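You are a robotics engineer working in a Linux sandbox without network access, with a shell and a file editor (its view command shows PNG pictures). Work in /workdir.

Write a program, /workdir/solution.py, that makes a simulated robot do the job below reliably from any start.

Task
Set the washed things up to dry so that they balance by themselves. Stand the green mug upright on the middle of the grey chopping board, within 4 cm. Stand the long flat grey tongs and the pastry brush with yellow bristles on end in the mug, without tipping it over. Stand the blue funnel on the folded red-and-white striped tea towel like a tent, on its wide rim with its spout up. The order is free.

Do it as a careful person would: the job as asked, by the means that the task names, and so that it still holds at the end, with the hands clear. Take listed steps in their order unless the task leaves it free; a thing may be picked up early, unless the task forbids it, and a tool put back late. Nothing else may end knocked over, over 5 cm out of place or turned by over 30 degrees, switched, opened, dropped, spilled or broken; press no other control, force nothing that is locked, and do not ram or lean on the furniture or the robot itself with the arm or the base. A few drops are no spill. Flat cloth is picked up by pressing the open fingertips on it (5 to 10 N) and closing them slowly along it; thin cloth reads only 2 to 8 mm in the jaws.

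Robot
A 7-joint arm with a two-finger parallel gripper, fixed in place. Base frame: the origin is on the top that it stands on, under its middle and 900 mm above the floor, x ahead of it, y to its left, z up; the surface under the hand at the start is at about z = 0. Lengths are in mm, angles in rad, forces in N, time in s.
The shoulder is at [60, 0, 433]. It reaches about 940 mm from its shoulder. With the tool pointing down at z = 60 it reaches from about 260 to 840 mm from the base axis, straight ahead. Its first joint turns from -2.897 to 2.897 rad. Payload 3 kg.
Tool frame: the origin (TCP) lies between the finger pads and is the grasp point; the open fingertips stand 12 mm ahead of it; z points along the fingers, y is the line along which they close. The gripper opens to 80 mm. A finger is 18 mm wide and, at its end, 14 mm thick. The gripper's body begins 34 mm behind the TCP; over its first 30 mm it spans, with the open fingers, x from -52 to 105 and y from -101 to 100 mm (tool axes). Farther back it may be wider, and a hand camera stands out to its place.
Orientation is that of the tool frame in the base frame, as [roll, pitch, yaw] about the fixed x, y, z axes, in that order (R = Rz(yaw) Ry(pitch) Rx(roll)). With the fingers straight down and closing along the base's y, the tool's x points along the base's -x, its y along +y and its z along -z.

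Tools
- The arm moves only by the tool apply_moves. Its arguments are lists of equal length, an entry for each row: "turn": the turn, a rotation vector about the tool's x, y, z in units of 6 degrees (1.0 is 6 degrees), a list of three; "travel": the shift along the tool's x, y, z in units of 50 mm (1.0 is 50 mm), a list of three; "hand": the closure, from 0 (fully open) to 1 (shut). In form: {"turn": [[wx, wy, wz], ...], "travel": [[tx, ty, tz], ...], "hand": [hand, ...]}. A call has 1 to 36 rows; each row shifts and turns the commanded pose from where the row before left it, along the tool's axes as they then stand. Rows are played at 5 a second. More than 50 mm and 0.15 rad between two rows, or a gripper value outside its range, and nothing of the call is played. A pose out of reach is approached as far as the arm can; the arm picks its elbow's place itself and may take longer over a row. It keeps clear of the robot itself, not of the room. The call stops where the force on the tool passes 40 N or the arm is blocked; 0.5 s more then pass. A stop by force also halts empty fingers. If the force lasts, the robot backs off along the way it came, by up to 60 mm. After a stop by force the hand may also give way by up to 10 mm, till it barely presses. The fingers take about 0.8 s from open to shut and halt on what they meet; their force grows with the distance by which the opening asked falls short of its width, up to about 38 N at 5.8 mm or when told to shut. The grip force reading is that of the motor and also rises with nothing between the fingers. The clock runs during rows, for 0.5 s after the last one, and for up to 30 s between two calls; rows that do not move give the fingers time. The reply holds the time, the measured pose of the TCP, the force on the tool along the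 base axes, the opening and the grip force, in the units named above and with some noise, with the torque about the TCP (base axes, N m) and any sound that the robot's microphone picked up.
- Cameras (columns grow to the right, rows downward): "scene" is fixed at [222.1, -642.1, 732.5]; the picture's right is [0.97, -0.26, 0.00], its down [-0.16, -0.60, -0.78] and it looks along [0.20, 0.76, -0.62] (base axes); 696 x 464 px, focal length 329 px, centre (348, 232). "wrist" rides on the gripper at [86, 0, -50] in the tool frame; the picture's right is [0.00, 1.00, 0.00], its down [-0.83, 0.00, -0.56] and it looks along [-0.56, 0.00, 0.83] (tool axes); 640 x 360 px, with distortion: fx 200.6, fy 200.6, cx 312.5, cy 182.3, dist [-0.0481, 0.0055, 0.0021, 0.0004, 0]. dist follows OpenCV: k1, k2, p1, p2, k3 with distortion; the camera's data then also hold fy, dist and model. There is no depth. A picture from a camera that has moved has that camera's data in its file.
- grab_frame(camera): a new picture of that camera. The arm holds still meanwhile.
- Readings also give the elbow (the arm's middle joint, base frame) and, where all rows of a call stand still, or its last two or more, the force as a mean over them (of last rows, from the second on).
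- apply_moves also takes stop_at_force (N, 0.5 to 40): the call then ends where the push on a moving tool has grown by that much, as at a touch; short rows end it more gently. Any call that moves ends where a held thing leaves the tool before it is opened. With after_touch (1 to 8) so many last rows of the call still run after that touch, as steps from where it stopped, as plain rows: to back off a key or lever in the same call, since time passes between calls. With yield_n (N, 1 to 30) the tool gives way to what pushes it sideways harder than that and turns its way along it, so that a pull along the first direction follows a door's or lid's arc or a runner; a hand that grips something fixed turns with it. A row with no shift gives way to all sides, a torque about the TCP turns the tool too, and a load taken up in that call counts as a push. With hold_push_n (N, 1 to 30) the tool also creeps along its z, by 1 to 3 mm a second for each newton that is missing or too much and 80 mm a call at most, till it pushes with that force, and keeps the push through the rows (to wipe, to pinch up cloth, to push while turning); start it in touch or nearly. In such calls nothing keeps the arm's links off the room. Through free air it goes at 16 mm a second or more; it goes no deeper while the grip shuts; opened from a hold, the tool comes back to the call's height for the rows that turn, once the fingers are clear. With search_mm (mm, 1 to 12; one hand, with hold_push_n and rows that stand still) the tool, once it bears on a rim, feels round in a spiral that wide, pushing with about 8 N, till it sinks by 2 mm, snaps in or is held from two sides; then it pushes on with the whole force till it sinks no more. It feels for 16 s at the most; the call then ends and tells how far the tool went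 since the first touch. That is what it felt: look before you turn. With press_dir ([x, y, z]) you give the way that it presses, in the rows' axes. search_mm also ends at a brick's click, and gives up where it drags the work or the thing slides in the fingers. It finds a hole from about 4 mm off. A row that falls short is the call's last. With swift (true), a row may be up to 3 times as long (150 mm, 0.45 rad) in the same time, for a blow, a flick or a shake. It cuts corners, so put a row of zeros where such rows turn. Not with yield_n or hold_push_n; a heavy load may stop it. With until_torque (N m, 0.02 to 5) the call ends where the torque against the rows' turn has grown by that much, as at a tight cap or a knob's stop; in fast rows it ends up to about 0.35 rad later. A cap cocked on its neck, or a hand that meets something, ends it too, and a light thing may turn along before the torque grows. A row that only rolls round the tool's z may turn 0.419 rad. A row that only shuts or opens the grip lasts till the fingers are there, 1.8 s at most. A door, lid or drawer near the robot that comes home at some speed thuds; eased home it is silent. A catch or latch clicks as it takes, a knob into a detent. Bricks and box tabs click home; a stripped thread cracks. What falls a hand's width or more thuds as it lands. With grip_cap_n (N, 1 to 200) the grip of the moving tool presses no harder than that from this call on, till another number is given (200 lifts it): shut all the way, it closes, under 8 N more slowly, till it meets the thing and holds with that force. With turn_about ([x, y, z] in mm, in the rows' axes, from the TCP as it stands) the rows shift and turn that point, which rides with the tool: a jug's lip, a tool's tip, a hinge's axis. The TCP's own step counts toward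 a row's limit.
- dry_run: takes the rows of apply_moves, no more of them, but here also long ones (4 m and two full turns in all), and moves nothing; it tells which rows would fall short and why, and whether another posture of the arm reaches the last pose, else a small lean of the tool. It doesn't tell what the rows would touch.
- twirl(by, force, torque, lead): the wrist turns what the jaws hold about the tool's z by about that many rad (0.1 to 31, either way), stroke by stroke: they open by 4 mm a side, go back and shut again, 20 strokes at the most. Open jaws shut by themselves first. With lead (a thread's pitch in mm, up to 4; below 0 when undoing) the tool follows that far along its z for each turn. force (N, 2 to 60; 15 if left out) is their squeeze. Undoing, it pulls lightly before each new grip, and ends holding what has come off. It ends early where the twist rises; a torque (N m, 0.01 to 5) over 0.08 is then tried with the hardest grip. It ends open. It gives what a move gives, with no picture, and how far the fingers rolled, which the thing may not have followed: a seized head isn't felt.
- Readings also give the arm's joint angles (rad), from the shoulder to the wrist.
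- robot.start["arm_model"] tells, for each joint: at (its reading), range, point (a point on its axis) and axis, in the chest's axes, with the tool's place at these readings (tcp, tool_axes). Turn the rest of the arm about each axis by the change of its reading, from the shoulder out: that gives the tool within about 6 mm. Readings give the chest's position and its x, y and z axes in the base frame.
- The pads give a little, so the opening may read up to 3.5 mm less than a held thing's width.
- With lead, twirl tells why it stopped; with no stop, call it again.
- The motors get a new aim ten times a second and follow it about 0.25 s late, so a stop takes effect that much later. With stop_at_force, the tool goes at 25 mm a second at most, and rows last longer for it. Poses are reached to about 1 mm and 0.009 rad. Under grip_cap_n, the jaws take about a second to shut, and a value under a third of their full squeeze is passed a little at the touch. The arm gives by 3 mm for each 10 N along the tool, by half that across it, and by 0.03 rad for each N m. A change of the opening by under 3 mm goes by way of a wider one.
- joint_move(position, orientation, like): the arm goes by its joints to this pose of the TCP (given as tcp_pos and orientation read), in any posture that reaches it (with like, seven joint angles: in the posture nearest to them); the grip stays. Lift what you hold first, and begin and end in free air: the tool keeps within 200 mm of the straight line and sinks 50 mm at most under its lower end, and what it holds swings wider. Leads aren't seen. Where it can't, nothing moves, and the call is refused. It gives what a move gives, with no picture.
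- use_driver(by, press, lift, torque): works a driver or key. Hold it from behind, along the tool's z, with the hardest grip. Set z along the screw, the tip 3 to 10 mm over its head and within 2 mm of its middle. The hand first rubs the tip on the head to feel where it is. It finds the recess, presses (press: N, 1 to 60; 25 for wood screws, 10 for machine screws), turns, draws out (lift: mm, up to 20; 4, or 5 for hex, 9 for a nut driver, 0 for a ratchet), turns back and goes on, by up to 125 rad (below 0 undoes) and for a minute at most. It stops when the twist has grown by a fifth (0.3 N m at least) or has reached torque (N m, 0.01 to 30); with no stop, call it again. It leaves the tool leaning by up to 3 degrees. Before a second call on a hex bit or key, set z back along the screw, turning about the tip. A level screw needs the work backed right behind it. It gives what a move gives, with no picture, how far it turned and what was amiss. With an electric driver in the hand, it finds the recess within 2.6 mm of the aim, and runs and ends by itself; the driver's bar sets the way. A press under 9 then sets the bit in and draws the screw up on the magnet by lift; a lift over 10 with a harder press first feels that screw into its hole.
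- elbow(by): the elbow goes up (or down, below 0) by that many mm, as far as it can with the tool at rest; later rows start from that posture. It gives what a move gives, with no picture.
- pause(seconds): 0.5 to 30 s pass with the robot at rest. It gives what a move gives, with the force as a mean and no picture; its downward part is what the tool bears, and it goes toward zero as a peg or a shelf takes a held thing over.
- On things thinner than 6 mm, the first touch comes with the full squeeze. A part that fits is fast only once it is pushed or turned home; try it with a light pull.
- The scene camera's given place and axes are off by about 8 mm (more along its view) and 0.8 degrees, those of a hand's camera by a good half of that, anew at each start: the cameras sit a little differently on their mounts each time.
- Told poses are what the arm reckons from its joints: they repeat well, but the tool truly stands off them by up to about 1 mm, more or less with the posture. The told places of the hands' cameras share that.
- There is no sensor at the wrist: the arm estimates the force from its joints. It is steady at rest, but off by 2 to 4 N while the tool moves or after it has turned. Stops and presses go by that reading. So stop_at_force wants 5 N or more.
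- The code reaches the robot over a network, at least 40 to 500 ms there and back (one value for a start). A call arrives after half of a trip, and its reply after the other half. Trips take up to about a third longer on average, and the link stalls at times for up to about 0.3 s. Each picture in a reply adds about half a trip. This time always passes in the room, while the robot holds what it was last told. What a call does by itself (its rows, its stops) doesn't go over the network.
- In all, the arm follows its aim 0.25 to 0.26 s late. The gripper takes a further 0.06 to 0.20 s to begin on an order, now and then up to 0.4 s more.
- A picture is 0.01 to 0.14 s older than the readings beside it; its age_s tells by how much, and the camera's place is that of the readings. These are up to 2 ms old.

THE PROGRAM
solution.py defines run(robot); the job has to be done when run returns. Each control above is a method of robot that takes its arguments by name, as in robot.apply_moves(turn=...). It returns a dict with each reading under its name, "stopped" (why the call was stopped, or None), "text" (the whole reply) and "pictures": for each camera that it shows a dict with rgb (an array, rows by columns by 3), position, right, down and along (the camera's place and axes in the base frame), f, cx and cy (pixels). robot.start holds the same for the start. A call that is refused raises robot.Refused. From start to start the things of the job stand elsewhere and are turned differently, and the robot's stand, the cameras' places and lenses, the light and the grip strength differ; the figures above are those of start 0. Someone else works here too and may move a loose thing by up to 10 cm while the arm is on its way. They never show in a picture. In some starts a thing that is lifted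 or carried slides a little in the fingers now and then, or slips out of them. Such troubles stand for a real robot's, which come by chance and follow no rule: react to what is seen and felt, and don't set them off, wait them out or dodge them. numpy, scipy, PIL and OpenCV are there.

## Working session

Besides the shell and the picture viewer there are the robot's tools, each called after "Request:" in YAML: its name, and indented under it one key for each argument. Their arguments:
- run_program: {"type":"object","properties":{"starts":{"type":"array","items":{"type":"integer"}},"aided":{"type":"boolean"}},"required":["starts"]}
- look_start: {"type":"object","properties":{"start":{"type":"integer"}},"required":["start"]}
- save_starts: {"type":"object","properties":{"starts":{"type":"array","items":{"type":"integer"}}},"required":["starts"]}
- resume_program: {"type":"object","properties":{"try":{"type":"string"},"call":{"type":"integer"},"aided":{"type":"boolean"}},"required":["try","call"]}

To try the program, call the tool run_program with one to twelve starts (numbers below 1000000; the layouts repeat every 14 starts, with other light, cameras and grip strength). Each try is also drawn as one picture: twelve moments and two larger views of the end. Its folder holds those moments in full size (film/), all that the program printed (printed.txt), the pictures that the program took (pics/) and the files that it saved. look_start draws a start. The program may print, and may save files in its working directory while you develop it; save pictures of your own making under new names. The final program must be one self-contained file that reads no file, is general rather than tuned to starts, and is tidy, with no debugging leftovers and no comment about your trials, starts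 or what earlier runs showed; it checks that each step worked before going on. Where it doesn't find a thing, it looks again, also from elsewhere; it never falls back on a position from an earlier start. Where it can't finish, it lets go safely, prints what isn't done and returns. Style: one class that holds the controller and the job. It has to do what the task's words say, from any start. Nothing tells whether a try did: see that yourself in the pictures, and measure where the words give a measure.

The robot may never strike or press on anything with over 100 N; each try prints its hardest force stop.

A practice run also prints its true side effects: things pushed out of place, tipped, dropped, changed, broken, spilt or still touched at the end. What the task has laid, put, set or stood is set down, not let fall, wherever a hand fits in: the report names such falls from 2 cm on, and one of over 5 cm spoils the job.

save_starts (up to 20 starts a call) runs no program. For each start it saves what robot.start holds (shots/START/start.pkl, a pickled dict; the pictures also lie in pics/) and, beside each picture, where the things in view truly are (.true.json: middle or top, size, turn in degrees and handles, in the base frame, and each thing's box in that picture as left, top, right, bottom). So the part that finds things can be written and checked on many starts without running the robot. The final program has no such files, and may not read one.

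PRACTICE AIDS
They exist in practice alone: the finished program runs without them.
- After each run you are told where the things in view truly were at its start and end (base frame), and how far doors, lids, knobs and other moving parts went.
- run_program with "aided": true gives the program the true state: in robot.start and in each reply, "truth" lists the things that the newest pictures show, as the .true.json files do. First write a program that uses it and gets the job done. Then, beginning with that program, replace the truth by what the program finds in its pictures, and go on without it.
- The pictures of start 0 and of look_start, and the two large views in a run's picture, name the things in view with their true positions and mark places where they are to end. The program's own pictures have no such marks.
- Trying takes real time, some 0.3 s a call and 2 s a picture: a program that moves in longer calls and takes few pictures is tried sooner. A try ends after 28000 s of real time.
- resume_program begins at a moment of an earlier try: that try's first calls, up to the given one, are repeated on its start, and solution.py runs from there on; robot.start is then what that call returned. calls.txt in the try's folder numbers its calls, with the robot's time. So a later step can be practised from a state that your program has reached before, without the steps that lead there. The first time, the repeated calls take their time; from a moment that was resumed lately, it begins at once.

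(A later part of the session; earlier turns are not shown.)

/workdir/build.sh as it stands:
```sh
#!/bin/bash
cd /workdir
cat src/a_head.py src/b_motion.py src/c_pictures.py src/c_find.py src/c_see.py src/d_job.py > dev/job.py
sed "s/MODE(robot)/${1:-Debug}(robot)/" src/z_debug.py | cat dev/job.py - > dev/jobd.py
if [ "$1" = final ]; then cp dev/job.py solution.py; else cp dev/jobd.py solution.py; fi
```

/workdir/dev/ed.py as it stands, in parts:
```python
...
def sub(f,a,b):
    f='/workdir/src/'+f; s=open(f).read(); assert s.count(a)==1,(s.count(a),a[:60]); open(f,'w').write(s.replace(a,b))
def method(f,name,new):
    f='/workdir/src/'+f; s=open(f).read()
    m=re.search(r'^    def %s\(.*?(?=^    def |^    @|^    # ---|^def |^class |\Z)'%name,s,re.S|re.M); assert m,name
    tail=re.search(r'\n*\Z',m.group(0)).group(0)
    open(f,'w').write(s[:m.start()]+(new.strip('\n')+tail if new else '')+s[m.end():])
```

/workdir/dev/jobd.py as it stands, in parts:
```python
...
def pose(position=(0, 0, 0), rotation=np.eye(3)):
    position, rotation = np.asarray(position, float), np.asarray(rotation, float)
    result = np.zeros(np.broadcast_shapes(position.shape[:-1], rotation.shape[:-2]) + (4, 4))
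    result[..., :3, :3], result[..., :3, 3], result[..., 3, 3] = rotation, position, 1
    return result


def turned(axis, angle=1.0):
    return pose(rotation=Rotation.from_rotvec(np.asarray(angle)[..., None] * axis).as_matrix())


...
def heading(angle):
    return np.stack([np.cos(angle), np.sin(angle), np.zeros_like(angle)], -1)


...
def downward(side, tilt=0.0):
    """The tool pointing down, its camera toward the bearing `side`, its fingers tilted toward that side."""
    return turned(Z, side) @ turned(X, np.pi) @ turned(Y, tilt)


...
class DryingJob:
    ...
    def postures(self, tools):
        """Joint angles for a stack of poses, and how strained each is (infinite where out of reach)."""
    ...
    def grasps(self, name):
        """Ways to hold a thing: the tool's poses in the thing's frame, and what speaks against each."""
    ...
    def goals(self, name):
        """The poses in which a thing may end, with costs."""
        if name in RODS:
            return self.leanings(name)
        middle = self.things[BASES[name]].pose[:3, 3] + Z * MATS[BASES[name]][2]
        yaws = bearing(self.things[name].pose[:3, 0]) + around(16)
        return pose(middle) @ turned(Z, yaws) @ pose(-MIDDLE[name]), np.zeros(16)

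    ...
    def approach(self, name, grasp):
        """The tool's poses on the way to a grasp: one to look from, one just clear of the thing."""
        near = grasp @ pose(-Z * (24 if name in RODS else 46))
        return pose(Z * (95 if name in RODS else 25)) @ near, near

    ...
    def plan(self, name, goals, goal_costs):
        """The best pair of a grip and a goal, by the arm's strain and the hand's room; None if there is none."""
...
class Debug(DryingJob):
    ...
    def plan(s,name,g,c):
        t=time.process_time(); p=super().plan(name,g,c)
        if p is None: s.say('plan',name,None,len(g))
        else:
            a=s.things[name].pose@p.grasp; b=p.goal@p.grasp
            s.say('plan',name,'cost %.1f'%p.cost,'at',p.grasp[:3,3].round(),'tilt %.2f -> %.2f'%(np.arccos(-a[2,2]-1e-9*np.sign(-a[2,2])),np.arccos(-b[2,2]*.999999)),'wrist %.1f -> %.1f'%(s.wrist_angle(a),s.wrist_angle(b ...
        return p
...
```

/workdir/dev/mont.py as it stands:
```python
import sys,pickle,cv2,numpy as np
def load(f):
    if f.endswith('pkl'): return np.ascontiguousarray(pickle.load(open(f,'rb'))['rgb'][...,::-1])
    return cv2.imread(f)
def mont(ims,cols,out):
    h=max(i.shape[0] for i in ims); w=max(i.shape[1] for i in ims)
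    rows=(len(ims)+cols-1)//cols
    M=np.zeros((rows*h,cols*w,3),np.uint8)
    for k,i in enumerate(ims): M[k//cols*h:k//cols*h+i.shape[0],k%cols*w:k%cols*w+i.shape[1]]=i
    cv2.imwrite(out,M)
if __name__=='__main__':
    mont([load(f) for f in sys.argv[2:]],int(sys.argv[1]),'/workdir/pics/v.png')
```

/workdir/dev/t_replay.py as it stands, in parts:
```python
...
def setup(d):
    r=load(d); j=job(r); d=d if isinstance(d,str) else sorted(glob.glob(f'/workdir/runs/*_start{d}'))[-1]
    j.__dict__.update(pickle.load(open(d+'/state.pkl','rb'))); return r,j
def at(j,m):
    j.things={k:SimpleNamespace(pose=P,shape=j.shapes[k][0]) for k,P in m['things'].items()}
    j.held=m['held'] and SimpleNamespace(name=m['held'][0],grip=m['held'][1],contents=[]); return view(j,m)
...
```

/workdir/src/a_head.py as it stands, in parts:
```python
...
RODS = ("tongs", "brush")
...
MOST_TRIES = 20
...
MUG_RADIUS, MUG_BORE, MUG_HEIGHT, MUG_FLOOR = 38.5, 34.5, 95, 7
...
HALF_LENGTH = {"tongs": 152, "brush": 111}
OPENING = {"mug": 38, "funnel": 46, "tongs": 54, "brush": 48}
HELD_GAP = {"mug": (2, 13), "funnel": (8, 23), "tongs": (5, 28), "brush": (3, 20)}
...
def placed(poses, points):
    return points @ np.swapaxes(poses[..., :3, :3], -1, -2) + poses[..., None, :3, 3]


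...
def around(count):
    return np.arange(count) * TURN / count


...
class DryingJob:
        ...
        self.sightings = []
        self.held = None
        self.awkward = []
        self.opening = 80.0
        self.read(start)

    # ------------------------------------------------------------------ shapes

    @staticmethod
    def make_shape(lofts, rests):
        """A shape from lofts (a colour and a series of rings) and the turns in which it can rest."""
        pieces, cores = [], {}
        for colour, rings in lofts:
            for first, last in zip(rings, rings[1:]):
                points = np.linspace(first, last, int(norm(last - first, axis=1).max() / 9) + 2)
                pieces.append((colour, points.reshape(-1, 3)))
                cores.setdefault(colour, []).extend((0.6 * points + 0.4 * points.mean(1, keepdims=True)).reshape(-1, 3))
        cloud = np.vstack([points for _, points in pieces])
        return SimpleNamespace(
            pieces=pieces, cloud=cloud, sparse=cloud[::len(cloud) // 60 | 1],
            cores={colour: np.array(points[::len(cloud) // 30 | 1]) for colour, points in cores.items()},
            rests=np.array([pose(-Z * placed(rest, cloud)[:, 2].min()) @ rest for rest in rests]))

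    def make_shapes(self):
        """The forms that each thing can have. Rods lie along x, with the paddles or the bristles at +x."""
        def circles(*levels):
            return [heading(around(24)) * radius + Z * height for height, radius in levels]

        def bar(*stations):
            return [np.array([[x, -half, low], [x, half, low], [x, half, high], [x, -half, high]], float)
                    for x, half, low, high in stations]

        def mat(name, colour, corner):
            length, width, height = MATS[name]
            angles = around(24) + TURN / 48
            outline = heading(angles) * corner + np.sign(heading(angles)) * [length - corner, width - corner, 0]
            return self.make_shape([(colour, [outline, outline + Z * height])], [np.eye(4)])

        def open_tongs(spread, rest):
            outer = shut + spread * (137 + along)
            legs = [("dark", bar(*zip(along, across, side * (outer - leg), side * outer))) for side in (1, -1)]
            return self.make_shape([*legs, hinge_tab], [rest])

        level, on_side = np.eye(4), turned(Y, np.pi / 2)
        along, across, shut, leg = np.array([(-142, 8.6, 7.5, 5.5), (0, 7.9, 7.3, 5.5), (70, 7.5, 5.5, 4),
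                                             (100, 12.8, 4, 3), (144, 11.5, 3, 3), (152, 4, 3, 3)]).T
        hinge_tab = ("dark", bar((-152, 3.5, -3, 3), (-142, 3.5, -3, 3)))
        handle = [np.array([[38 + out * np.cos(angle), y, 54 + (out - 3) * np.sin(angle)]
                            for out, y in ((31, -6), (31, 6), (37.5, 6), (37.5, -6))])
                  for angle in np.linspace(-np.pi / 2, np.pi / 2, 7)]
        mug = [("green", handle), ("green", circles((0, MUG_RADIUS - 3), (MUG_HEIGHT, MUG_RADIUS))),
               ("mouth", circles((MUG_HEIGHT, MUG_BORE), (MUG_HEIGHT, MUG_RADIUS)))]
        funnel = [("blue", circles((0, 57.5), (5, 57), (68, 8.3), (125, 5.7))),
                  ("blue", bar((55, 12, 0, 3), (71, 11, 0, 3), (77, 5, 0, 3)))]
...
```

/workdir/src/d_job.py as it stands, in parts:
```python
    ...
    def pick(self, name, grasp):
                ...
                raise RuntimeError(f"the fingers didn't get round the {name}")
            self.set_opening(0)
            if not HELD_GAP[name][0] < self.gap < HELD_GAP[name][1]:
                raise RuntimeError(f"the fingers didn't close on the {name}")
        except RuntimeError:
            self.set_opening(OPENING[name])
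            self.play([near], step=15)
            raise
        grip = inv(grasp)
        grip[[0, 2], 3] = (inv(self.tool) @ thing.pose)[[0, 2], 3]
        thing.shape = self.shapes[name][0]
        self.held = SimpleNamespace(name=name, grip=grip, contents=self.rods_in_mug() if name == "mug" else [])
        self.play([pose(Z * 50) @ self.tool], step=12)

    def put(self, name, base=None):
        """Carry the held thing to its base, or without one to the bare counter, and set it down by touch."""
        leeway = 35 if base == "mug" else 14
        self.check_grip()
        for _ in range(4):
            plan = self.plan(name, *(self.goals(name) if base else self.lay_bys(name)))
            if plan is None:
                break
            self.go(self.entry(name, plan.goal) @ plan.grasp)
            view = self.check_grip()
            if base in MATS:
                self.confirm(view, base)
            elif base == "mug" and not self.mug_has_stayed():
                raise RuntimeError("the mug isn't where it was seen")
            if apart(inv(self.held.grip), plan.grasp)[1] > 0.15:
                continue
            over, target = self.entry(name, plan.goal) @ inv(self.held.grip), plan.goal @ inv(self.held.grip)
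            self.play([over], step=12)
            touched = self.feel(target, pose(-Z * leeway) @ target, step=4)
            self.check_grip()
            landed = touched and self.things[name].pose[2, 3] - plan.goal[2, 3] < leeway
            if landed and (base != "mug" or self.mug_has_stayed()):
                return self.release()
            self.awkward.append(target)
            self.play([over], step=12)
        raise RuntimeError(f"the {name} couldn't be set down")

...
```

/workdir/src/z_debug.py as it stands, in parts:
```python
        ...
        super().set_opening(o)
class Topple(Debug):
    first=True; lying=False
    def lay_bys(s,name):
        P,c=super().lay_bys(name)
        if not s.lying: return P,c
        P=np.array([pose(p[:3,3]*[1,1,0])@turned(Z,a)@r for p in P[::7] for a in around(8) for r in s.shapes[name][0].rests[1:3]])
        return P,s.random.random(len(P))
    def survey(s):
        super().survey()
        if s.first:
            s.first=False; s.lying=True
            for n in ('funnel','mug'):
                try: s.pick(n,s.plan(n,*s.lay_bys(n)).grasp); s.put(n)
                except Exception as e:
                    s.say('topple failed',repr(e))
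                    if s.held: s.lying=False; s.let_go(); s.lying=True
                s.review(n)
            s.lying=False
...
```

Request:
run_program:
  starts: [2000,2001,2002,2003,2004,2005,2006,2007,2008,2009,2010,2011]
  aided: false

```text
start 2000: the program ran to its end; ended at 276 s after 156 calls; force stops 0; side effects: none; picture: runs/019_start2000/film.png
truly, at the start (base frame, mm): mug middle [773.0, 99.0, 48.0], turned 12.0 degrees; grey chopping board top [520.0, -10.0, 8.0], turned 180.0 degrees; grey tongs middle [613.0, 380.0, 7.0], turned 53.0 degrees; mug top [755.0, 96.0, 7.0], turned 12.0 degrees; yellow pastry brush middle [251.0, 165.0, 5.0], turned 179.0 degrees; funnel middle [261.0, 21.0, 63.0], turned 65.0 degrees; folded tea towel middle [500.0, -230.0, 8.0], turned 180.0 degrees; grey chopping board middle [520.0, -10.0, 4.0], turned 180.0 degrees; sprung leg of the tongs middle [611.0, 378.0, 13.0], turned to -0.0 degrees (shut 0.0, open 9.0)
truly, at the end (base frame, mm): mug middle [530.0, -9.0, 56.0], turned 12.0 degrees; grey tongs middle [459.0, -24.0, 143.0], turned 13.0 degrees; yellow pastry brush middle [485.0, -33.0, 111.0], turned -165.0 degrees; funnel middle [504.0, -223.0, 79.0], turned 65.0 degrees; folded tea towel middle [500.0, -230.0, 8.0], turned 180.0 degrees; lid middle [600.0, -550.0, 282.0], turned 180.0 degrees; lid middle [470.0, -550.0, 95.0], turned 180.0 degrees; lemon middle [360.0, -353.0, 28.0]; lemon middle [299.0, -321.0, 28.0]; garlic bulb middle [380.0, -450.0, 26.0], turned 180.0 degrees; balsamic bottle middle [600.0, -550.0, 144.0], turned 180.0 degrees; spice jar middle [470.0, -550.0, 50.0], turned 180.0 degrees; sprung leg of the tongs middle [463.0, -23.0, 150.0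], turned to 0.5 degrees (shut 0.0, open 9.0)
truly, parts that move: sprung leg of the tongs turns from 0 (shut) to 9 (open) degrees: -0 at the start, -0 to 4.2 on the way, 0.5 at the end; head of the pepper mill turns from 0 (shut) to 360 (open) degrees: 0 at the start, 0 to 0 on the way, 0 at the end
Trying again: the brush couldn't be set down.
Everything is set up to dry.

start 2001: the program ran to its end; ended at 462 s after 309 calls; force stops 0; side effects: none; picture: runs/019_start2001/film.png
truly, at the start (base frame, mm): mug middle [835.0, 381.0, 48.0], turned 33.0 degrees; grey chopping board top [543.0, 179.0, 8.0], turned 175.0 degrees; grey tongs middle [526.0, 432.0, 7.0], turned -22.0 degrees; mug top [820.0, 372.0, 7.0], turned 33.0 degrees; yellow pastry brush middle [289.0, 320.0, 5.0], turned 180.0 degrees; funnel middle [299.0, 180.0, 63.0], turned 4.0 degrees; folded tea towel middle [500.0, -130.0, 8.0], turned 180.0 degrees; sprung leg of the tongs middle [523.0, 434.0, 13.0], turned to -0.0 degrees (shut 0.0, open 9.0)
truly, at the end (base frame, mm): mug middle [854.0, 466.0, 48.0], turned 37.0 degrees; grey chopping board top [543.0, 179.0, 8.0], turned 175.0 degrees; grey tongs middle [526.0, 432.0, 7.0], turned -22.0 degrees; mug top [840.0, 455.0, 7.0], turned 37.0 degrees; yellow pastry brush middle [289.0, 320.0, 5.0], turned 180.0 degrees; funnel middle [493.0, -138.0, 79.0], turned -131.0 degrees; folded tea towel middle [500.0, -130.0, 8.0], turned 180.0 degrees
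truly, parts that move: sprung leg of the tongs turns from 0 (shut) to 9 (open) degrees: -0 at the start, -0 to -0 on the way, -0 at the end; head of the pepper mill turns from 0 (shut) to 360 (open) degrees: 0 at the start, 0 to 0 on the way, 0 at the end
Trying again: the mug isn't where it was seen.
Trying again: there is no clear way to move the mug.
Trying again: there is no clear way to move the mug.
Trying again: there is no clear way to move the mug.
Trying again: there is no clear way to move the mug.
Trying again: there is no clear way to move the mug.
Trying again: there is no clear way to move the mug.
Trying again: there is no clear way to move the mug.
Trying again: there is no clear way to move the mug.
Trying again: there is no clear way to move the mug.
Trying again: there is no clear way to move the mug.
Trying again: there is no clear way to move the mug.
Trying again: there is no clear way to move the mug.
Trying again: there is no clear way to move the mug.
Trying again: there is no clear way to move the mug.
Trying again: there is no clear way to move the mug.
Trying again: there is no clear way to move the mug.
Trying again: there is no clear way to move the mug.
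Trying again: there is no clear way to move the mug.
Trying again: there is no clear way to move the mug.
Not done: mug, tongs, brush

start 2002: the program ran to its end; ended at 240 s after 127 calls; force stops 0; side effects: none; picture: runs/019_start2002/film.png
truly, at the start (base frame, mm): mug middle [826.0, 96.0, 48.0], turned 165.0 degrees; grey chopping board top [554.0, 192.0, 8.0], turned 179.0 degrees; grey tongs middle [717.0, 366.0, 7.0], turned -15.0 degrees; mug top [843.0, 92.0, 7.0], turned 165.0 degrees; yellow pastry brush middle [275.0, 285.0, 5.0], turned 135.0 degrees; funnel middle [256.0, -77.0, 63.0], turned 90.0 degrees; folded tea towel middle [500.0, -230.0, 8.0], turned 180.0 degrees; grey chopping board middle [554.0, 192.0, 4.0], turned 179.0 degrees; sprung leg of the tongs middle [713.0, 368.0, 13.0], turned to -0.0 degrees (shut 0.0, open 9.0)
truly, at the end (base frame, mm): mug middle [545.0, 186.0, 56.0], turned -149.0 degrees; grey chopping board top [554.0, 192.0, 8.0], turned 179.0 degrees; grey tongs middle [523.0, 235.0, 143.0], turned -46.0 degrees; mug top [560.0, 196.0, 15.0], turned -149.0 degrees; yellow pastry brush middle [529.0, 208.0, 111.0], turned 136.0 degrees; funnel middle [495.0, -220.0, 79.0], turned 117.0 degrees; folded tea towel middle [500.0, -230.0, 8.0], turned 180.0 degrees; lid middle [600.0, -550.0, 282.0], turned 180.0 degrees; lid middle [470.0, -550.0, 95.0], turned 180.0 degrees; lemon middle [360.0, -353.0, 28.0]; lemon middle [299.0, -321.0, 28.0]; garlic bulb middle [380.0, -450.0, 26.0], turned 180.0 degrees; balsamic bottle middle [600.0, -550.0, 144.0], turned 180.0 degrees; spice jar middle [470.0, -550.0, 50.0], turned 180.0 degrees
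truly, parts that move: sprung leg of the tongs turns from 0 (shut) to 9 (open) degrees: -0 at the start, -0 to 4.2 on the way, 1.7 at the end; induction plate heat dial turns from 210 (shut) to 0 (open) degrees: 210 at the start, 210 to 210 on the way, 210 at the end; head of the pepper mill turns from 0 (shut) to 360 (open) degrees: 0 at the start, 0 to 0 on the way, 0 at the end; right double base unit door turns from 0 (shut) to 108 (open) degrees: 0 at the start, 0 to 0 on the way, 0 at the end
Everything is set up to dry.

start 2003: the program ran to its end; ended at 287 s after 129 calls; force stops 0; side effects: none; picture: runs/019_start2003/film.png
truly, at the start (base frame, mm): mug middle [680.0, 275.0, 48.0], turned -141.0 degrees; grey chopping board top [570.0, 40.0, 8.0], turned 180.0 degrees; grey tongs middle [614.0, 393.0, 7.0], turned 6.0 degrees; mug top [694.0, 286.0, 7.0], turned -141.0 degrees; yellow pastry brush middle [307.0, 411.0, 5.0], turned 77.0 degrees; funnel middle [297.0, 14.0, 63.0], turned -145.0 degrees; folded tea towel middle [550.0, -180.0, 8.0], turned 180.0 degrees; grey chopping board middle [570.0, 40.0, 4.0], turned 180.0 degrees; steel bowl of chopped herbs middle [769.0, -191.0, 35.0], turned 180.0 degrees; lemon middle [410.0, -303.0, 28.0]; lemon middle [349.0, -271.0, 28.0]; garlic bulb middle [430.0, -400.0, 26.0], turned 180.0 degrees; lid middle [520.0, -500.0, 95.0], turned 180.0 degrees; balsamic bottle middle [650.0, -500.0, 144.0], turned 180.0 degrees
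truly, at the end (base frame, mm): mug middle [561.0, 37.0, 56.0], turned -164.0 degrees; grey chopping board top [570.0, 40.0, 8.0], turned 180.0 degrees; grey tongs middle [553.0, 90.0, 143.0], turned -62.0 degrees; mug top [579.0, 42.0, 15.0], turned -164.0 degrees; yellow pastry brush middle [551.0, 61.0, 112.0], turned 121.0 degrees; funnel middle [541.0, -186.0, 79.0], turned -145.0 degrees; folded tea towel middle [550.0, -180.0, 8.0], turned 180.0 degrees; lid middle [650.0, -500.0, 282.0], turned 180.0 degrees; lid middle [520.0, -500.0, 95.0], turned 180.0 degrees; lemon middle [410.0, -303.0, 28.0]; balsamic bottle middle [650.0, -500.0, 144.0], turned 180.0 degrees; garlic bulb middle [430.0, -400.0, 26.0], turned 180.0 degrees; lemon middle [349.0, -271.0, 28.0]; spice jar middle [520.0, -500.0, 50.0], turned 180.0 degrees
truly, parts that move: sprung leg of the tongs turns from 0 (shut) to 9 (open) degrees: -0 at the start, -0 to 4.1 on the way, 2.2 at the end; induction plate heat dial turns from 210 (shut) to 0 (open) degrees: 210 at the start, 210 to 210 on the way, 210 at the end; head of the pepper mill turns from 0 (shut) to 360 (open) degrees: 0 at the start, 0 to 0 on the way, 0 at the end
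Everything is set up to dry.

start 2004: the program ran to its end; ended at 328 s after 180 calls; force stops 0; side effects: none; picture: runs/019_start2004/film.png
truly, at the start (base frame, mm): mug middle [583.0, 205.0, 48.0], turned -92.0 degrees; grey chopping board top [587.0, -57.0, 8.0], turned 3.0 degrees; grey tongs middle [834.0, 350.0, 7.0], turned 37.0 degrees; mug top [584.0, 223.0, 7.0], turned -92.0 degrees; yellow pastry brush middle [358.0, 169.0, 5.0], turned 138.0 degrees; funnel middle [275.0, -20.0, 63.0], turned 149.0 degrees; folded tea towel middle [550.0, -280.0, 8.0], turned 180.0 degrees
truly, at the end (base frame, mm): mug middle [579.0, -66.0, 56.0], turned -137.0 degrees; grey chopping board top [587.0, -57.0, 8.0], turned 3.0 degrees; grey tongs middle [566.0, -6.0, 143.0], turned -61.0 degrees; mug top [592.0, -54.0, 15.0], turned -137.0 degrees; yellow pastry brush middle [590.0, -47.0, 121.0], turned 62.0 degrees; funnel middle [539.0, -269.0, 79.0], turned -125.0 degrees; folded tea towel middle [550.0, -280.0, 8.0], turned 180.0 degrees; lemon middle [410.0, -403.0, 28.0]; lid middle [520.0, -600.0, 95.0], turned 180.0 degrees; lemon middle [349.0, -371.0, 28.0]; garlic bulb middle [430.0, -500.0, 26.0], turned 180.0 degrees; balsamic bottle middle [650.0, -600.0, 144.0], turned 180.0 degrees; spice jar middle [520.0, -600.0, 50.0], turned 180.0 degrees
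truly, parts that move: sprung leg of the tongs turns from 0 (shut) to 9 (open) degrees: -0 at the start, -0 to 9 on the way, 1.6 at the end; induction plate heat dial turns from 210 (shut) to 0 (open) degrees: 210 at the start, 210 to 210 on the way, 210 at the end; head of the pepper mill turns from 0 (shut) to 360 (open) degrees: 0 at the start, 0 to 0 on the way, 0 at the end
Trying again: the funnel isn't where it was seen.
Trying again: the tongs left the fingers.
Everything is set up to dry.

start 2005: the program ran to its end; ended at 282 s after 143 calls; force stops 0; side effects: none; picture: runs/019_start2005/film.png
truly, at the start (base frame, mm): mug middle [673.0, 280.0, 48.0], turned 89.0 degrees; grey chopping board top [570.0, 40.0, 8.0], turned -180.0 degrees; grey tongs middle [431.0, 429.0, 7.0], turned -167.0 degrees; yellow pastry brush middle [356.0, 282.0, 5.0], turned -170.0 degrees; funnel middle [298.0, -26.0, 63.0], turned 62.0 degrees; folded tea towel middle [550.0, -180.0, 8.0], turned 180.0 degrees; grey chopping board middle [570.0, 40.0, 4.0], turned -180.0 degrees; sprung leg of the tongs middle [434.0, 429.0, 13.0], turned to -0.0 degrees (shut 0.0, open 9.0)
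truly, at the end (base frame, mm): mug middle [574.0, 49.0, 56.0], turned 66.0 degrees; grey chopping board top [570.0, 40.0, 8.0], turned -180.0 degrees; grey tongs middle [542.0, -16.0, 144.0], turned 60.0 degrees; mug top [567.0, 32.0, 15.0], turned 66.0 degrees; yellow pastry brush middle [568.0, 26.0, 120.0], turned -59.0 degrees; funnel middle [559.0, -182.0, 79.0], turned -4.0 degrees; folded tea towel middle [550.0, -180.0, 8.0], turned 180.0 degrees; lid middle [650.0, -500.0, 282.0], turned -180.0 degrees; lid middle [520.0, -500.0, 95.0], turned 180.0 degrees; lemon middle [410.0, -303.0, 28.0]; balsamic bottle middle [650.0, -500.0, 144.0], turned -180.0 degrees; sprung leg of the tongs middle [546.0, -11.0, 152.0], turned to 1.5 degrees (shut 0.0, open 9.0); garlic bulb middle [430.0, -400.0, 26.0], turned -180.0 degrees; lemon middle [349.0, -270.0, 28.0]; spice jar middle [520.0, -500.0, 50.0], turned 180.0 degrees
truly, parts that move: sprung leg of the tongs turns from 0 (shut) to 9 (open) degrees: -0 at the start, -0 to 3.9 on the way, 1.5 at the end; induction plate heat dial turns from 210 (shut) to 0 (open) degrees: 210 at the start, 210 to 210 on the way, 210 at the end
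Trying again: the funnel isn't where it was seen.
Everything is set up to dry.

start 2006: the program ran to its end; ended at 239 s after 129 calls; force stops 0; side effects: none; picture: runs/019_start2006/film.png
truly, at the start (base frame, mm): mug middle [736.0, -263.0, 48.0], turned 174.0 degrees; grey chopping board top [431.0, -375.0, 8.0], turned 135.0 degrees; grey tongs middle [547.0, -79.0, 7.0], turned 136.0 degrees; mug top [754.0, -264.0, 7.0], turned 174.0 degrees; yellow pastry brush middle [415.0, 145.0, 5.0], turned 56.0 degrees; funnel middle [209.0, -137.0, 63.0], turned 55.0 degrees; folded tea towel middle [262.0, -516.0, 8.0], turned 135.0 degrees; sprung leg of the tongs middle [549.0, -82.0, 13.0], turned to -0.0 degrees (shut 0.0, open 9.0)
truly, at the end (base frame, mm): mug middle [424.0, -371.0, 56.0], turned 155.0 degrees; grey chopping board top [431.0, -375.0, 8.0], turned 135.0 degrees; grey tongs middle [471.0, -334.0, 144.0], turned -122.0 degrees; mug top [440.0, -379.0, 15.0], turned 155.0 degrees; yellow pastry brush middle [446.0, -346.0, 111.0], turned 60.0 degrees; funnel middle [268.0, -504.0, 79.0], turned 56.0 degrees; folded tea towel middle [262.0, -516.0, 8.0], turned 135.0 degrees; lid middle [14.0, -721.0, 95.0], turned 135.0 degrees; lemon middle [76.0, -504.0, 28.0]; lemon middle [56.0, -438.0, 28.0]; balsamic bottle middle [106.0, -813.0, 144.0], turned 135.0 degrees; garlic bulb middle [21.0, -587.0, 26.0], turned 135.0 degrees; spice jar middle [14.0, -721.0, 50.0], turned 135.0 degrees
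truly, parts that move: sprung leg of the tongs turns from 0 (shut) to 9 (open) degrees: -0 at the start, -0 to 3.7 on the way, 2.4 at the end; induction plate heat dial turns from 210 (shut) to 0 (open) degrees: 210 at the start, 210 to 210 on the way, 210 at the end; head of the pepper mill turns from 0 (shut) to 360 (open) degrees: 0 at the start, 0 to 0 on the way, 0 at the end
Everything is set up to dry.

start 2007: the program ran to its end; ended at 263 s after 129 calls; force stops 0; side effects: none; picture: runs/019_start2007/film.png
truly, at the start (base frame, mm): mug middle [725.0, 368.0, 48.0], turned 148.0 degrees; grey chopping board top [673.0, 98.0, 8.0], turned 87.0 degrees; grey tongs middle [453.0, 472.0, 7.0], turned 23.0 degrees; mug top [740.0, 359.0, 7.0], turned 148.0 degrees; yellow pastry brush middle [454.0, 220.0, 5.0], turned 108.0 degrees; funnel middle [342.0, -35.0, 63.0], turned 178.0 degrees; folded tea towel middle [550.0, -180.0, 8.0], turned 180.0 degrees; lemon middle [410.0, -303.0, 28.0]; lemon middle [349.0, -271.0, 28.0]; garlic bulb middle [430.0, -400.0, 26.0], turned 180.0 degrees; lid middle [650.0, -500.0, 282.0], turned 180.0 degrees; steel bowl of chopped herbs middle [769.0, -191.0, 35.0], turned 180.0 degrees; lid middle [520.0, -500.0, 95.0], turned 180.0 degrees; grey chopping board middle [673.0, 98.0, 4.0], turned 87.0 degrees
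truly, at the end (base frame, mm): mug middle [668.0, 105.0, 56.0], turned 126.0 degrees; grey chopping board top [673.0, 98.0, 8.0], turned 87.0 degrees; grey tongs middle [682.0, 37.0, 144.0], turned 93.0 degrees; mug top [678.0, 91.0, 15.0], turned 126.0 degrees; yellow pastry brush middle [674.0, 71.0, 119.0], turned -54.0 degrees; funnel middle [539.0, -179.0, 79.0], turned 178.0 degrees; folded tea towel middle [550.0, -180.0, 8.0], turned 180.0 degrees; lid middle [650.0, -500.0, 282.0], turned 180.0 degrees; lid middle [520.0, -500.0, 95.0], turned 180.0 degrees; lemon middle [410.0, -303.0, 28.0]; balsamic bottle middle [650.0, -500.0, 144.0], turned 180.0 degrees; garlic bulb middle [430.0, -400.0, 26.0], turned 180.0 degrees; lemon middle [349.0, -271.0, 28.0]; spice jar middle [520.0, -500.0, 50.0], turned 180.0 degrees
truly, parts that move: sprung leg of the tongs turns from 0 (shut) to 9 (open) degrees: -0 at the start, -0 to 4 on the way, 0.7 at the end; head of the pepper mill turns from 0 (shut) to 360 (open) degrees: 0 at the start, 0 to 0 on the way, 0 at the end; second drawer slides from 0 (shut) to 495 (open) mm: 0 at the start, 0 to 0 on the way, 0 at the end
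Everything is set up to dry.

start 2008: the program ran to its end; ended at 379 s after 196 calls; force stops 0; side effects: none; picture: runs/019_start2008/film.png
truly, at the start (base frame, mm): mug middle [740.0, 367.0, 48.0], turned 55.0 degrees; grey chopping board top [570.0, 90.0, 8.0], turned 180.0 degrees; grey tongs middle [501.0, 490.0, 7.0], turned 24.0 degrees; mug top [730.0, 353.0, 7.0], turned 55.0 degrees; yellow pastry brush middle [249.0, 296.0, 5.0], turned 173.0 degrees; funnel middle [310.0, 124.0, 63.0], turned -71.0 degrees; folded tea towel middle [550.0, -130.0, 8.0], turned 180.0 degrees; grey chopping board middle [570.0, 90.0, 4.0], turned 180.0 degrees
truly, at the end (base frame, mm): mug middle [579.0, 92.0, 56.0], turned 9.0 degrees; grey tongs middle [508.0, 91.0, 144.0], turned 1.0 degrees; mug top [562.0, 90.0, 15.0], turned 9.0 degrees; yellow pastry brush middle [532.0, 76.0, 111.0], turned -176.0 degrees; funnel middle [539.0, -130.0, 79.0], turned 177.0 degrees; folded tea towel middle [550.0, -130.0, 8.0], turned 180.0 degrees; lid middle [650.0, -450.0, 282.0], turned 180.0 degrees; lid middle [520.0, -450.0, 95.0], turned 180.0 degrees; lemon middle [410.0, -253.0, 28.0]; balsamic bottle middle [650.0, -450.0, 144.0], turned 180.0 degrees; garlic bulb middle [430.0, -350.0, 26.0], turned 180.0 degrees; lemon middle [349.0, -221.0, 28.0]; spice jar middle [520.0, -450.0, 50.0], turned 180.0 degrees; sprung leg of the tongs middle [516.0, 93.0, 153.0], turned to 2.6 degrees (shut 0.0, open 9.0); steel bowl of chopped herbs middle [769.0, -141.0, 35.0], turned 180.0 degrees
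truly, parts that move: sprung leg of the tongs turns from 0 (shut) to 9 (open) degrees: -0 at the start, -0 to 3.6 on the way, 2.6 at the end; head of the pepper mill turns from 0 (shut) to 360 (open) degrees: 0 at the start, 0 to 0 on the way, 0 at the end
Trying again: the tongs left the fingers.
Trying again: the brush left the fingers.
Everything is set up to dry.

start 2009: the program ran to its end; ended at 342 s after 172 calls; force stops 0; side effects: none; picture: runs/019_start2009/film.png
truly, at the start (base frame, mm): mug middle [638.0, 284.0, 48.0], turned -127.0 degrees; grey chopping board top [596.0, 57.0, 8.0], turned 179.0 degrees; grey tongs middle [500.0, 436.0, 7.0], turned 4.0 degrees; mug top [649.0, 298.0, 7.0], turned -127.0 degrees; yellow pastry brush middle [180.0, 306.0, 5.0], turned -144.0 degrees; funnel middle [314.0, -68.0, 63.0], turned 91.0 degrees; folded tea towel middle [550.0, -180.0, 8.0], turned 180.0 degrees; lemon middle [410.0, -303.0, 28.0]; lemon middle [349.0, -271.0, 28.0]; garlic bulb middle [430.0, -400.0, 26.0], turned 180.0 degrees; lid middle [650.0, -500.0, 282.0], turned 180.0 degrees; lid middle [520.0, -500.0, 95.0], turned 180.0 degrees; spice jar middle [520.0, -500.0, 50.0], turned 180.0 degrees; balsamic bottle middle [650.0, -500.0, 144.0], turned 180.0 degrees; grey chopping board middle [596.0, 57.0, 4.0], turned 179.0 degrees; steel bowl of chopped herbs middle [769.0, -191.0, 35.0], turned 180.0 degrees
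truly, at the end (base frame, mm): mug middle [588.0, 52.0, 56.0], turned -151.0 degrees; grey chopping board top [596.0, 57.0, 8.0], turned 179.0 degrees; grey tongs middle [580.0, 109.0, 145.0], turned -58.0 degrees; mug top [604.0, 61.0, 15.0], turned -151.0 degrees; yellow pastry brush middle [622.0, 65.0, 118.0], turned 50.0 degrees; funnel middle [544.0, -172.0, 79.0], turned 114.0 degrees; folded tea towel middle [550.0, -180.0, 8.0], turned 180.0 degrees; lid middle [650.0, -500.0, 282.0], turned 180.0 degrees; lid middle [520.0, -500.0, 95.0], turned 180.0 degrees; lemon middle [410.0, -303.0, 28.0]; balsamic bottle middle [650.0, -500.0, 144.0], turned 180.0 degrees; garlic bulb middle [430.0, -400.0, 26.0], turned 180.0 degrees; lemon middle [349.0, -271.0, 28.0]; spice jar middle [520.0, -500.0, 50.0], turned 180.0 degrees
truly, parts that move: sprung leg of the tongs turns from 0 (shut) to 9 (open) degrees: -0 at the start, -0 to 4.5 on the way, 4.5 at the end; head of the pepper mill turns from 0 (shut) to 360 (open) degrees: 0 at the start, 0 to 0 on the way, 0 at the end
Trying again: the brush isn't where it was seen.
Everything is set up to dry.

start 2010: the program ran to its end; ended at 310 s after 149 calls; force stops 0; side effects: none; picture: runs/019_start2010/film.png
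truly, at the start (base frame, mm): mug middle [589.0, 329.0, 48.0], turned 38.0 degrees; grey chopping board top [618.0, 108.0, 8.0], turned 1.0 degrees; grey tongs middle [233.0, 463.0, 7.0], turned 151.0 degrees; yellow pastry brush middle [334.0, 227.0, 5.0], turned -32.0 degrees; funnel middle [335.0, -72.0, 63.0], turned -1.0 degrees; folded tea towel middle [550.0, -180.0, 8.0], turned 180.0 degrees; grey chopping board middle [618.0, 108.0, 4.0], turned 1.0 degrees
truly, at the end (base frame, mm): mug middle [626.0, 110.0, 56.0], turned 16.0 degrees; grey chopping board top [618.0, 108.0, 8.0], turned 1.0 degrees; grey tongs middle [584.0, 56.0, 143.0], turned 62.0 degrees; mug top [609.0, 105.0, 15.0], turned 16.0 degrees; yellow pastry brush middle [581.0, 86.0, 113.0], turned -119.0 degrees; funnel middle [558.0, -177.0, 79.0], turned 21.0 degrees; folded tea towel middle [550.0, -180.0, 8.0], turned 180.0 degrees; lid middle [650.0, -500.0, 282.0], turned -180.0 degrees; lid middle [520.0, -500.0, 95.0], turned 180.0 degrees; lemon middle [410.0, -303.0, 28.0]; balsamic bottle middle [650.0, -500.0, 144.0], turned -180.0 degrees; garlic bulb middle [430.0, -400.0, 26.0], turned -180.0 degrees; lemon middle [349.0, -270.0, 28.0]; spice jar middle [520.0, -500.0, 50.0], turned 180.0 degrees; sprung leg of the tongs middle [585.0, 60.0, 150.0], turned to 0.2 degrees (shut 0.0, open 9.0)
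truly, parts that move: sprung leg of the tongs turns from 0 (shut) to 9 (open) degrees: -0 at the start, -0 to 4 on the way, 0.2 at the end; induction plate heat dial turns from 210 (shut) to 0 (open) degrees: 210 at the start, 210 to 210 on the way, 210 at the end; head of the pepper mill turns from 0 (shut) to 360 (open) degrees: 0 at the start, 0 to 0 on the way, 0 at the end
Trying again: the brush isn't where it was seen.
Looking from where the arm got to: it found no way there; nothing moved.
Everything is set up to dry.

start 2011: the program ran to its end; ended at 297 s after 151 calls; force stops 0; side effects: none; picture: runs/019_start2011/film.png
truly, at the start (base frame, mm): mug middle [649.0, 215.0, 48.0], turned 86.0 degrees; grey chopping board top [520.0, -110.0, 8.0], turned 180.0 degrees; grey tongs middle [750.0, 336.0, 7.0], turned 3.0 degrees; mug top [648.0, 197.0, 7.0], turned 86.0 degrees; yellow pastry brush middle [415.0, 75.0, 5.0], turned -160.0 degrees; funnel middle [275.0, -93.0, 63.0], turned 78.0 degrees; folded tea towel middle [500.0, -330.0, 8.0], turned 180.0 degrees
truly, at the end (base frame, mm): mug middle [528.0, -105.0, 56.0], turned 41.0 degrees; grey tongs middle [469.0, -86.0, 144.0], turned -32.0 degrees; yellow pastry brush middle [507.0, -108.0, 120.0], turned 94.0 degrees; funnel middle [499.0, -320.0, 79.0], turned 101.0 degrees; folded tea towel middle [500.0, -330.0, 8.0], turned 180.0 degrees; lid middle [600.0, -650.0, 282.0], turned 180.0 degrees; lemon middle [360.0, -453.0, 28.0]; lid middle [470.0, -650.0, 95.0], turned 180.0 degrees; lemon middle [299.0, -421.0, 28.0]; garlic bulb middle [380.0, -550.0, 26.0], turned 180.0 degrees; balsamic bottle middle [600.0, -650.0, 144.0], turned 180.0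 degrees; spice jar middle [470.0, -650.0, 50.0], turned 180.0 degrees; sprung leg of the tongs middle [472.0, -88.0, 150.0], turned to 0.4 degrees (shut 0.0, open 9.0)
truly, parts that move: sprung leg of the tongs turns from 0 (shut) to 9 (open) degrees: -0 at the start, -0 to 4.2 on the way, 0.4 at the end; head of the pepper mill turns from 0 (shut) to 360 (open) degrees: 0 at the start, 0 to 0 on the way, 0 at the end
Everything is set up to dry.
```

```bash
cd /workdir && export OMP_NUM_THREADS=1 && cat dev/recs.py | head -40; cat > dev/t_far.py <<'EOF'
import sys; sys.path.insert(0,'dev')
from t_replay import *
from jobd import *
np.set_printoptions(suppress=True,precision=2,linewidth=200)
r,j=setup(1021); m=[m for m in r['meta'] if m['call']==40][0]; at(j,m)
print(j.pivot, j.arm.limits.T)
for tilt in (0.5,0.62,0.78,0.9,1.0,1.1,1.2,1.4):
  out=[]
  for side,sg in ((np.pi,1),(0,-1)):
    for z in (92,140,15):
        R=np.arange(700,1100,5.); T=pose(j.pivot+heading(np.array(.5))*R[:,None]+Z*z)@downward(.5+side,-tilt*sg)
        q,s=j.postures(T); out.append(R[np.isfinite(s)].max(initial=0))
  print(tilt,out,T[0,:3,2])
j.things['mug'].pose=pose([840,455,0])@turned(Z,np.radians(37))
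G,c=j.grasps('mug'); T=j.things['mug'].pose@G; s=j.postures(T)[1]; h=j.postures(np.array([j.approach('mug',t)[0] for t in T]))[1]
print(np.isfinite(s).sum(),np.isfinite(s+h).sum(),j.plan('mug',*j.goals('mug')))
EOF
python dev/t_far.py; ls runs/019_start2001/pics | grep png | sed -n 14,22p
```

```text
import pickle,glob,numpy as np,cv2,sys
sys.path.insert(0,'/workdir/dev')
from mont import mont
def load(n):
    d=sorted(glob.glob(f'/workdir/runs/*_start{n}'))[-1] if isinstance(n,int) else n
    r=pickle.load(open(d+'/rec.pkl','rb'))
    for m in r['meta']:
        k,kw,rep,T=r['log'][m['call']-1]; m['pic']=rep['pictures']['wrist']; m['T']=T
        if os.path.basename(d)<'011':
            F=np.diag([-1.,-1,1,1])
            if 'tongs' in m['things']: m['things']['tongs']=m['things']['tongs']@F
            if m['held'] and m['held'][0]=='tongs': m['held']=('tongs',m['held'][1]@F)
    return r
def bgr(p): return np.ascontiguousarray(p['rgb'][...,::-1])
import os
RUNS=sorted(d for d in glob.glob('/workdir/runs/*') if os.path.exists(d+'/rec.pkl'))
def job(r,cls=None):
    import job as J
    from types import SimpleNamespace
    j=(cls or J.DryingJob)(SimpleNamespace(start=r['start'],Refused=KeyError)); return j
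def view(j,m):
    j.tool=m['tool']; j.gap=m['gap']; j.robot.grab_frame=lambda camera:{'pictures':{'wrist':m['pic']}}
    v=j.look(); p=m['pic']; v.bgr=cv2.undistort(bgr(p),v.lens,np.array(p['dist'])); return v
def evid(j,v):
    c=v.colours; o=np.zeros((360,640,3),np.float32)
    for k,col in dict(wood=(20,40,70),grey=(90,90,90),streak=(160,160,160),blue=(255,0,0),green=(0,255,0),yellow=(0,255,255),striped=(0,0,255),slate=(60,30,0)).items(): o+=c[k][...,None]*np.array(col,np.float32)
    o=np.clip(o,0,255).astype(np.uint8); u=j.unscreened(v)
    cv2.drawContours(o,cv2.findContours((u<.5).astype(np.uint8),cv2.RETR_LIST,1)[0],-1,(255,0,255),1)
    return o
def draw(j,v,things):
    im=v.bgr.copy(); v.clear=np.ones((360,640),np.float32)
    for t in things:
        for _,c,p,s in j.outlines([v],t.shape,t.pose):
            for x,y in j.pixels(v,p@t.pose[:3,:3].T+t.pose[:3,3]).round().astype(int): cv2.circle(im,(x,y),0,(255,255,0),-1)
    return im
def err(name,t,T):
    from jobd import true_pose,bearing,wrapped
    P=true_pose(name,T)
    if P is None: return np.full(4,np.nan)
    d=t.pose[:3,3]-P[:3,3]
[60.2  -0.12  0.  ] [[-2.86 -1.73 -2.86  0.1  -2.86 -0.58 -3.65]
 [ 2.86  1.73  2.86  3.04  2.86  3.12  2.08]]
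0.5 [np.float64(865.0), np.float64(875.0), np.float64(835.0), np.float64(865.0), np.float64(875.0), np.float64(835.0)] [ 0.42  0.23 -0.88]
0.62 [np.float64(875.0), np.float64(885.0), np.float64(845.0), np.float64(875.0), np.float64(885.0), np.float64(845.0)] [ 0.51  0.28 -0.81]
0.78 [np.float64(880.0), np.float64(895.0), np.float64(840.0), np.float64(880.0), np.float64(895.0), np.float64(840.0)] [ 0.62  0.34 -0.71]
0.9 [np.float64(875.0), np.float64(895.0), np.float64(835.0), np.float64(875.0), np.float64(895.0), np.float64(835.0)] [ 0.69  0.38 -0.62]
1.0 [np.float64(870.0), np.float64(890.0), np.float64(820.0), np.float64(870.0), np.float64(890.0), np.float64(820.0)] [ 0.74  0.4  -0.54]
1.1 [np.float64(860.0), np.float64(885.0), np.float64(805.0), np.float64(860.0), np.float64(885.0), np.float64(805.0)] [ 0.78  0.43 -0.45]
1.2 [np.float64(850.0), np.float64(875.0), np.float64(0.0), np.float64(850.0), np.float64(875.0), np.float64(0.0)] [ 0.82  0.45 -0.36]
1.4 [np.float64(0.0), np.float64(0.0), np.float64(0.0), np.float64(0.0), np.float64(0.0), np.float64(0.0)] [ 0.86  0.47 -0.17]
0 0 None
041_wrist.png
043_wrist.png
046_wrist.png
049_wrist.png
051_wrist.png
053_wrist.png
056_wrist.png
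058_wrist.png
060_wrist.png
```

View /workdir/runs/019_start2001/film.png

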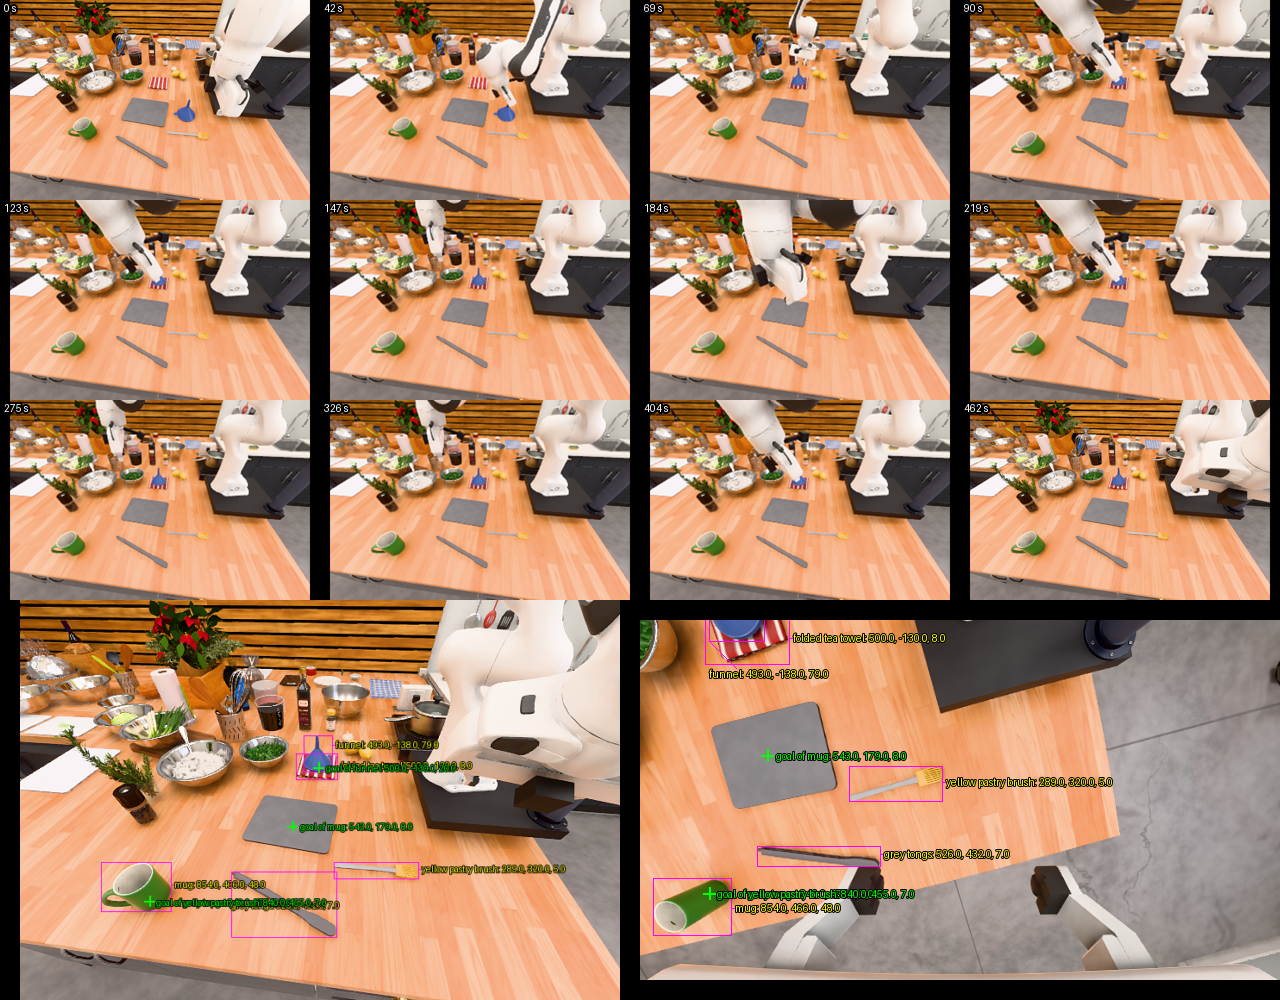

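```bash
cd /workdir && export OMP_NUM_THREADS=1 && cp -r src src_bak_019 && cat > /tmp/e4.py <<'EOF'
import sys; sys.path.insert(0,'/workdir/dev')
from ed import *
method('d_job.py','grasps','''
    @staticmethod
    def mug_grasps():
        """By the wall; where that is out of reach, by the handle, or by the wall with a slant that tips the mug."""
        def wall(angle, depth):
            return turned(Z, angle) @ pose([(MUG_RADIUS + MUG_BORE) / 2 - 0.5, 0, MUG_HEIGHT - depth])

        for angle, side in product([*around(18)[2:8], *-around(18)[2:8]], (np.pi / 2, -np.pi / 2)):
            for tilt in (0, 0.2, -0.2, 0.35, -0.35, 0.5, -0.5, 0.62, -0.62, 0.78, -0.78):
                depth = min(23, 34 * np.cos(tilt) - 21 * abs(np.sin(tilt)) - 6)
                yield wall(angle, depth) @ downward(side, tilt), 5 * tilt ** 2 - 0.1 * np.cos(angle)
        for side, tilt in ((0, -0.7), (np.pi, 0.7)):
            yield pose([63, 0, 76]) @ downward(side, tilt), 10
        for angle, side, slant in product(around(18)[2:17], (1, -1), (0.35, 0.5, 0.65)):
            yield wall(angle, 17) @ turned(Y, slant) @ downward(side * np.pi / 2), 12 + 5 * slant

    @staticmethod
    def funnel_grasps():
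        """By the spout."""
        for side, tilt in product(around(18), (0, 0.25, -0.25, 0.5, -0.5, 1.25, -1.25, 1.4, -1.4)):
            yield pose(Z * 98) @ downward(side, tilt), 2 * tilt ** 2

    def rod_grasps(self, name):
        """From above, and as near to the point of balance as the arm's reach allows."""
        thing = self.things[name]
        up = thing.pose[2, :3]
        roll = turned(X, np.round(np.arctan2(-up[1], up[2]) / (np.pi / 2)) * np.pi / 2)
        cloud = placed(inv(roll), thing.shape.cloud)
        underside = cloud[abs(cloud[:, 0]) < 30, 2].min() - 2
        for place, side, tilt in product(HOLDS[name], (0, np.pi), (-0.2, 0, 0.18, 0.35, 0.5)):
            height = underside + 12 * np.cos(tilt) + 9 * abs(np.sin(tilt))
            yield roll @ pose([place, 0, height]) @ downward(side, tilt), ((place - HOLDS[name][0]) / 35) ** 2

    def grasps(self, name):
        """Ways to hold a thing: the tool's poses in the thing's frame, and what speaks against each."""
        ways = self.rod_grasps(name) if name in RODS else self.mug_grasps() if name == "mug" else self.funnel_grasps()
        return map(np.array, zip(*ways))
''')
sub('a_head.py','OPENING = {','HOLDS = {"tongs": (-5, -20, 10, -40, 30, -75, 65, -115, 110), "brush": (30, 15, -5)}  # the point of balance first\nOPENING = {')
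sub('d_job.py','''        grip = inv(grasp)
        grip[[0, 2], 3] = (inv(self.tool) @ thing.pose)[[0, 2], 3]
''','''        grip = inv(grasp)
        grip[[0, 2], 3] = (inv(self.tool) @ thing.pose)[[0, 2], 3]
        if name == "mug":  # its wall turns to lie flat on the pads
            grip = turned(X, np.arcsin(grip[1, 2])) @ grip
''')
sub('d_job.py','''        if plan is None:
            raise RuntimeError(f"there is no clear way''','''        if plan is None:
            self.tries[name] += MOST_TRIES // 5  # only a few more looks are worth while
            raise RuntimeError(f"there is no clear way''')
sub('z_debug.py','class Topple(Debug):','''class Far(Debug):
    def grasps(s,name):
        G,c=super().grasps(name); k=c>={'mug':9,'tongs':9}.get(name,-1)*(s.tries[name]<=1)-.5
        return G[k],c[k]
class Topple(Debug):''')
EOF
python /tmp/e4.py && ./build.sh Far && python dev/t_far.py | tail -8
```

```text
1.4 [np.float64(0.0), np.float64(0.0), np.float64(0.0), np.float64(0.0), np.float64(0.0), np.float64(0.0)] [ 0.86  0.47 -0.17]
4 4 namespace(cost=np.float64(18.428150625580642), grasp=array([[ -0.  ,   0.8 ,   0.61, -36.  ],
       [  1.  ,   0.  ,  -0.  ,   0.  ],
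       [ -0.  ,   0.61,  -0.8 ,  78.  ],
       [  0.  ,   0.  ,   0.  ,   1.  ]]), goal=array([[ -0.6 ,  -0.8 ,   0.  , 547.68],
       [  0.8 ,  -0.6 ,   0.  , 171.76],
       [  0.  ,   0.  ,   1.  ,   8.  ],
       [  0.  ,   0.  ,   0.  ,   1.  ]]))
```

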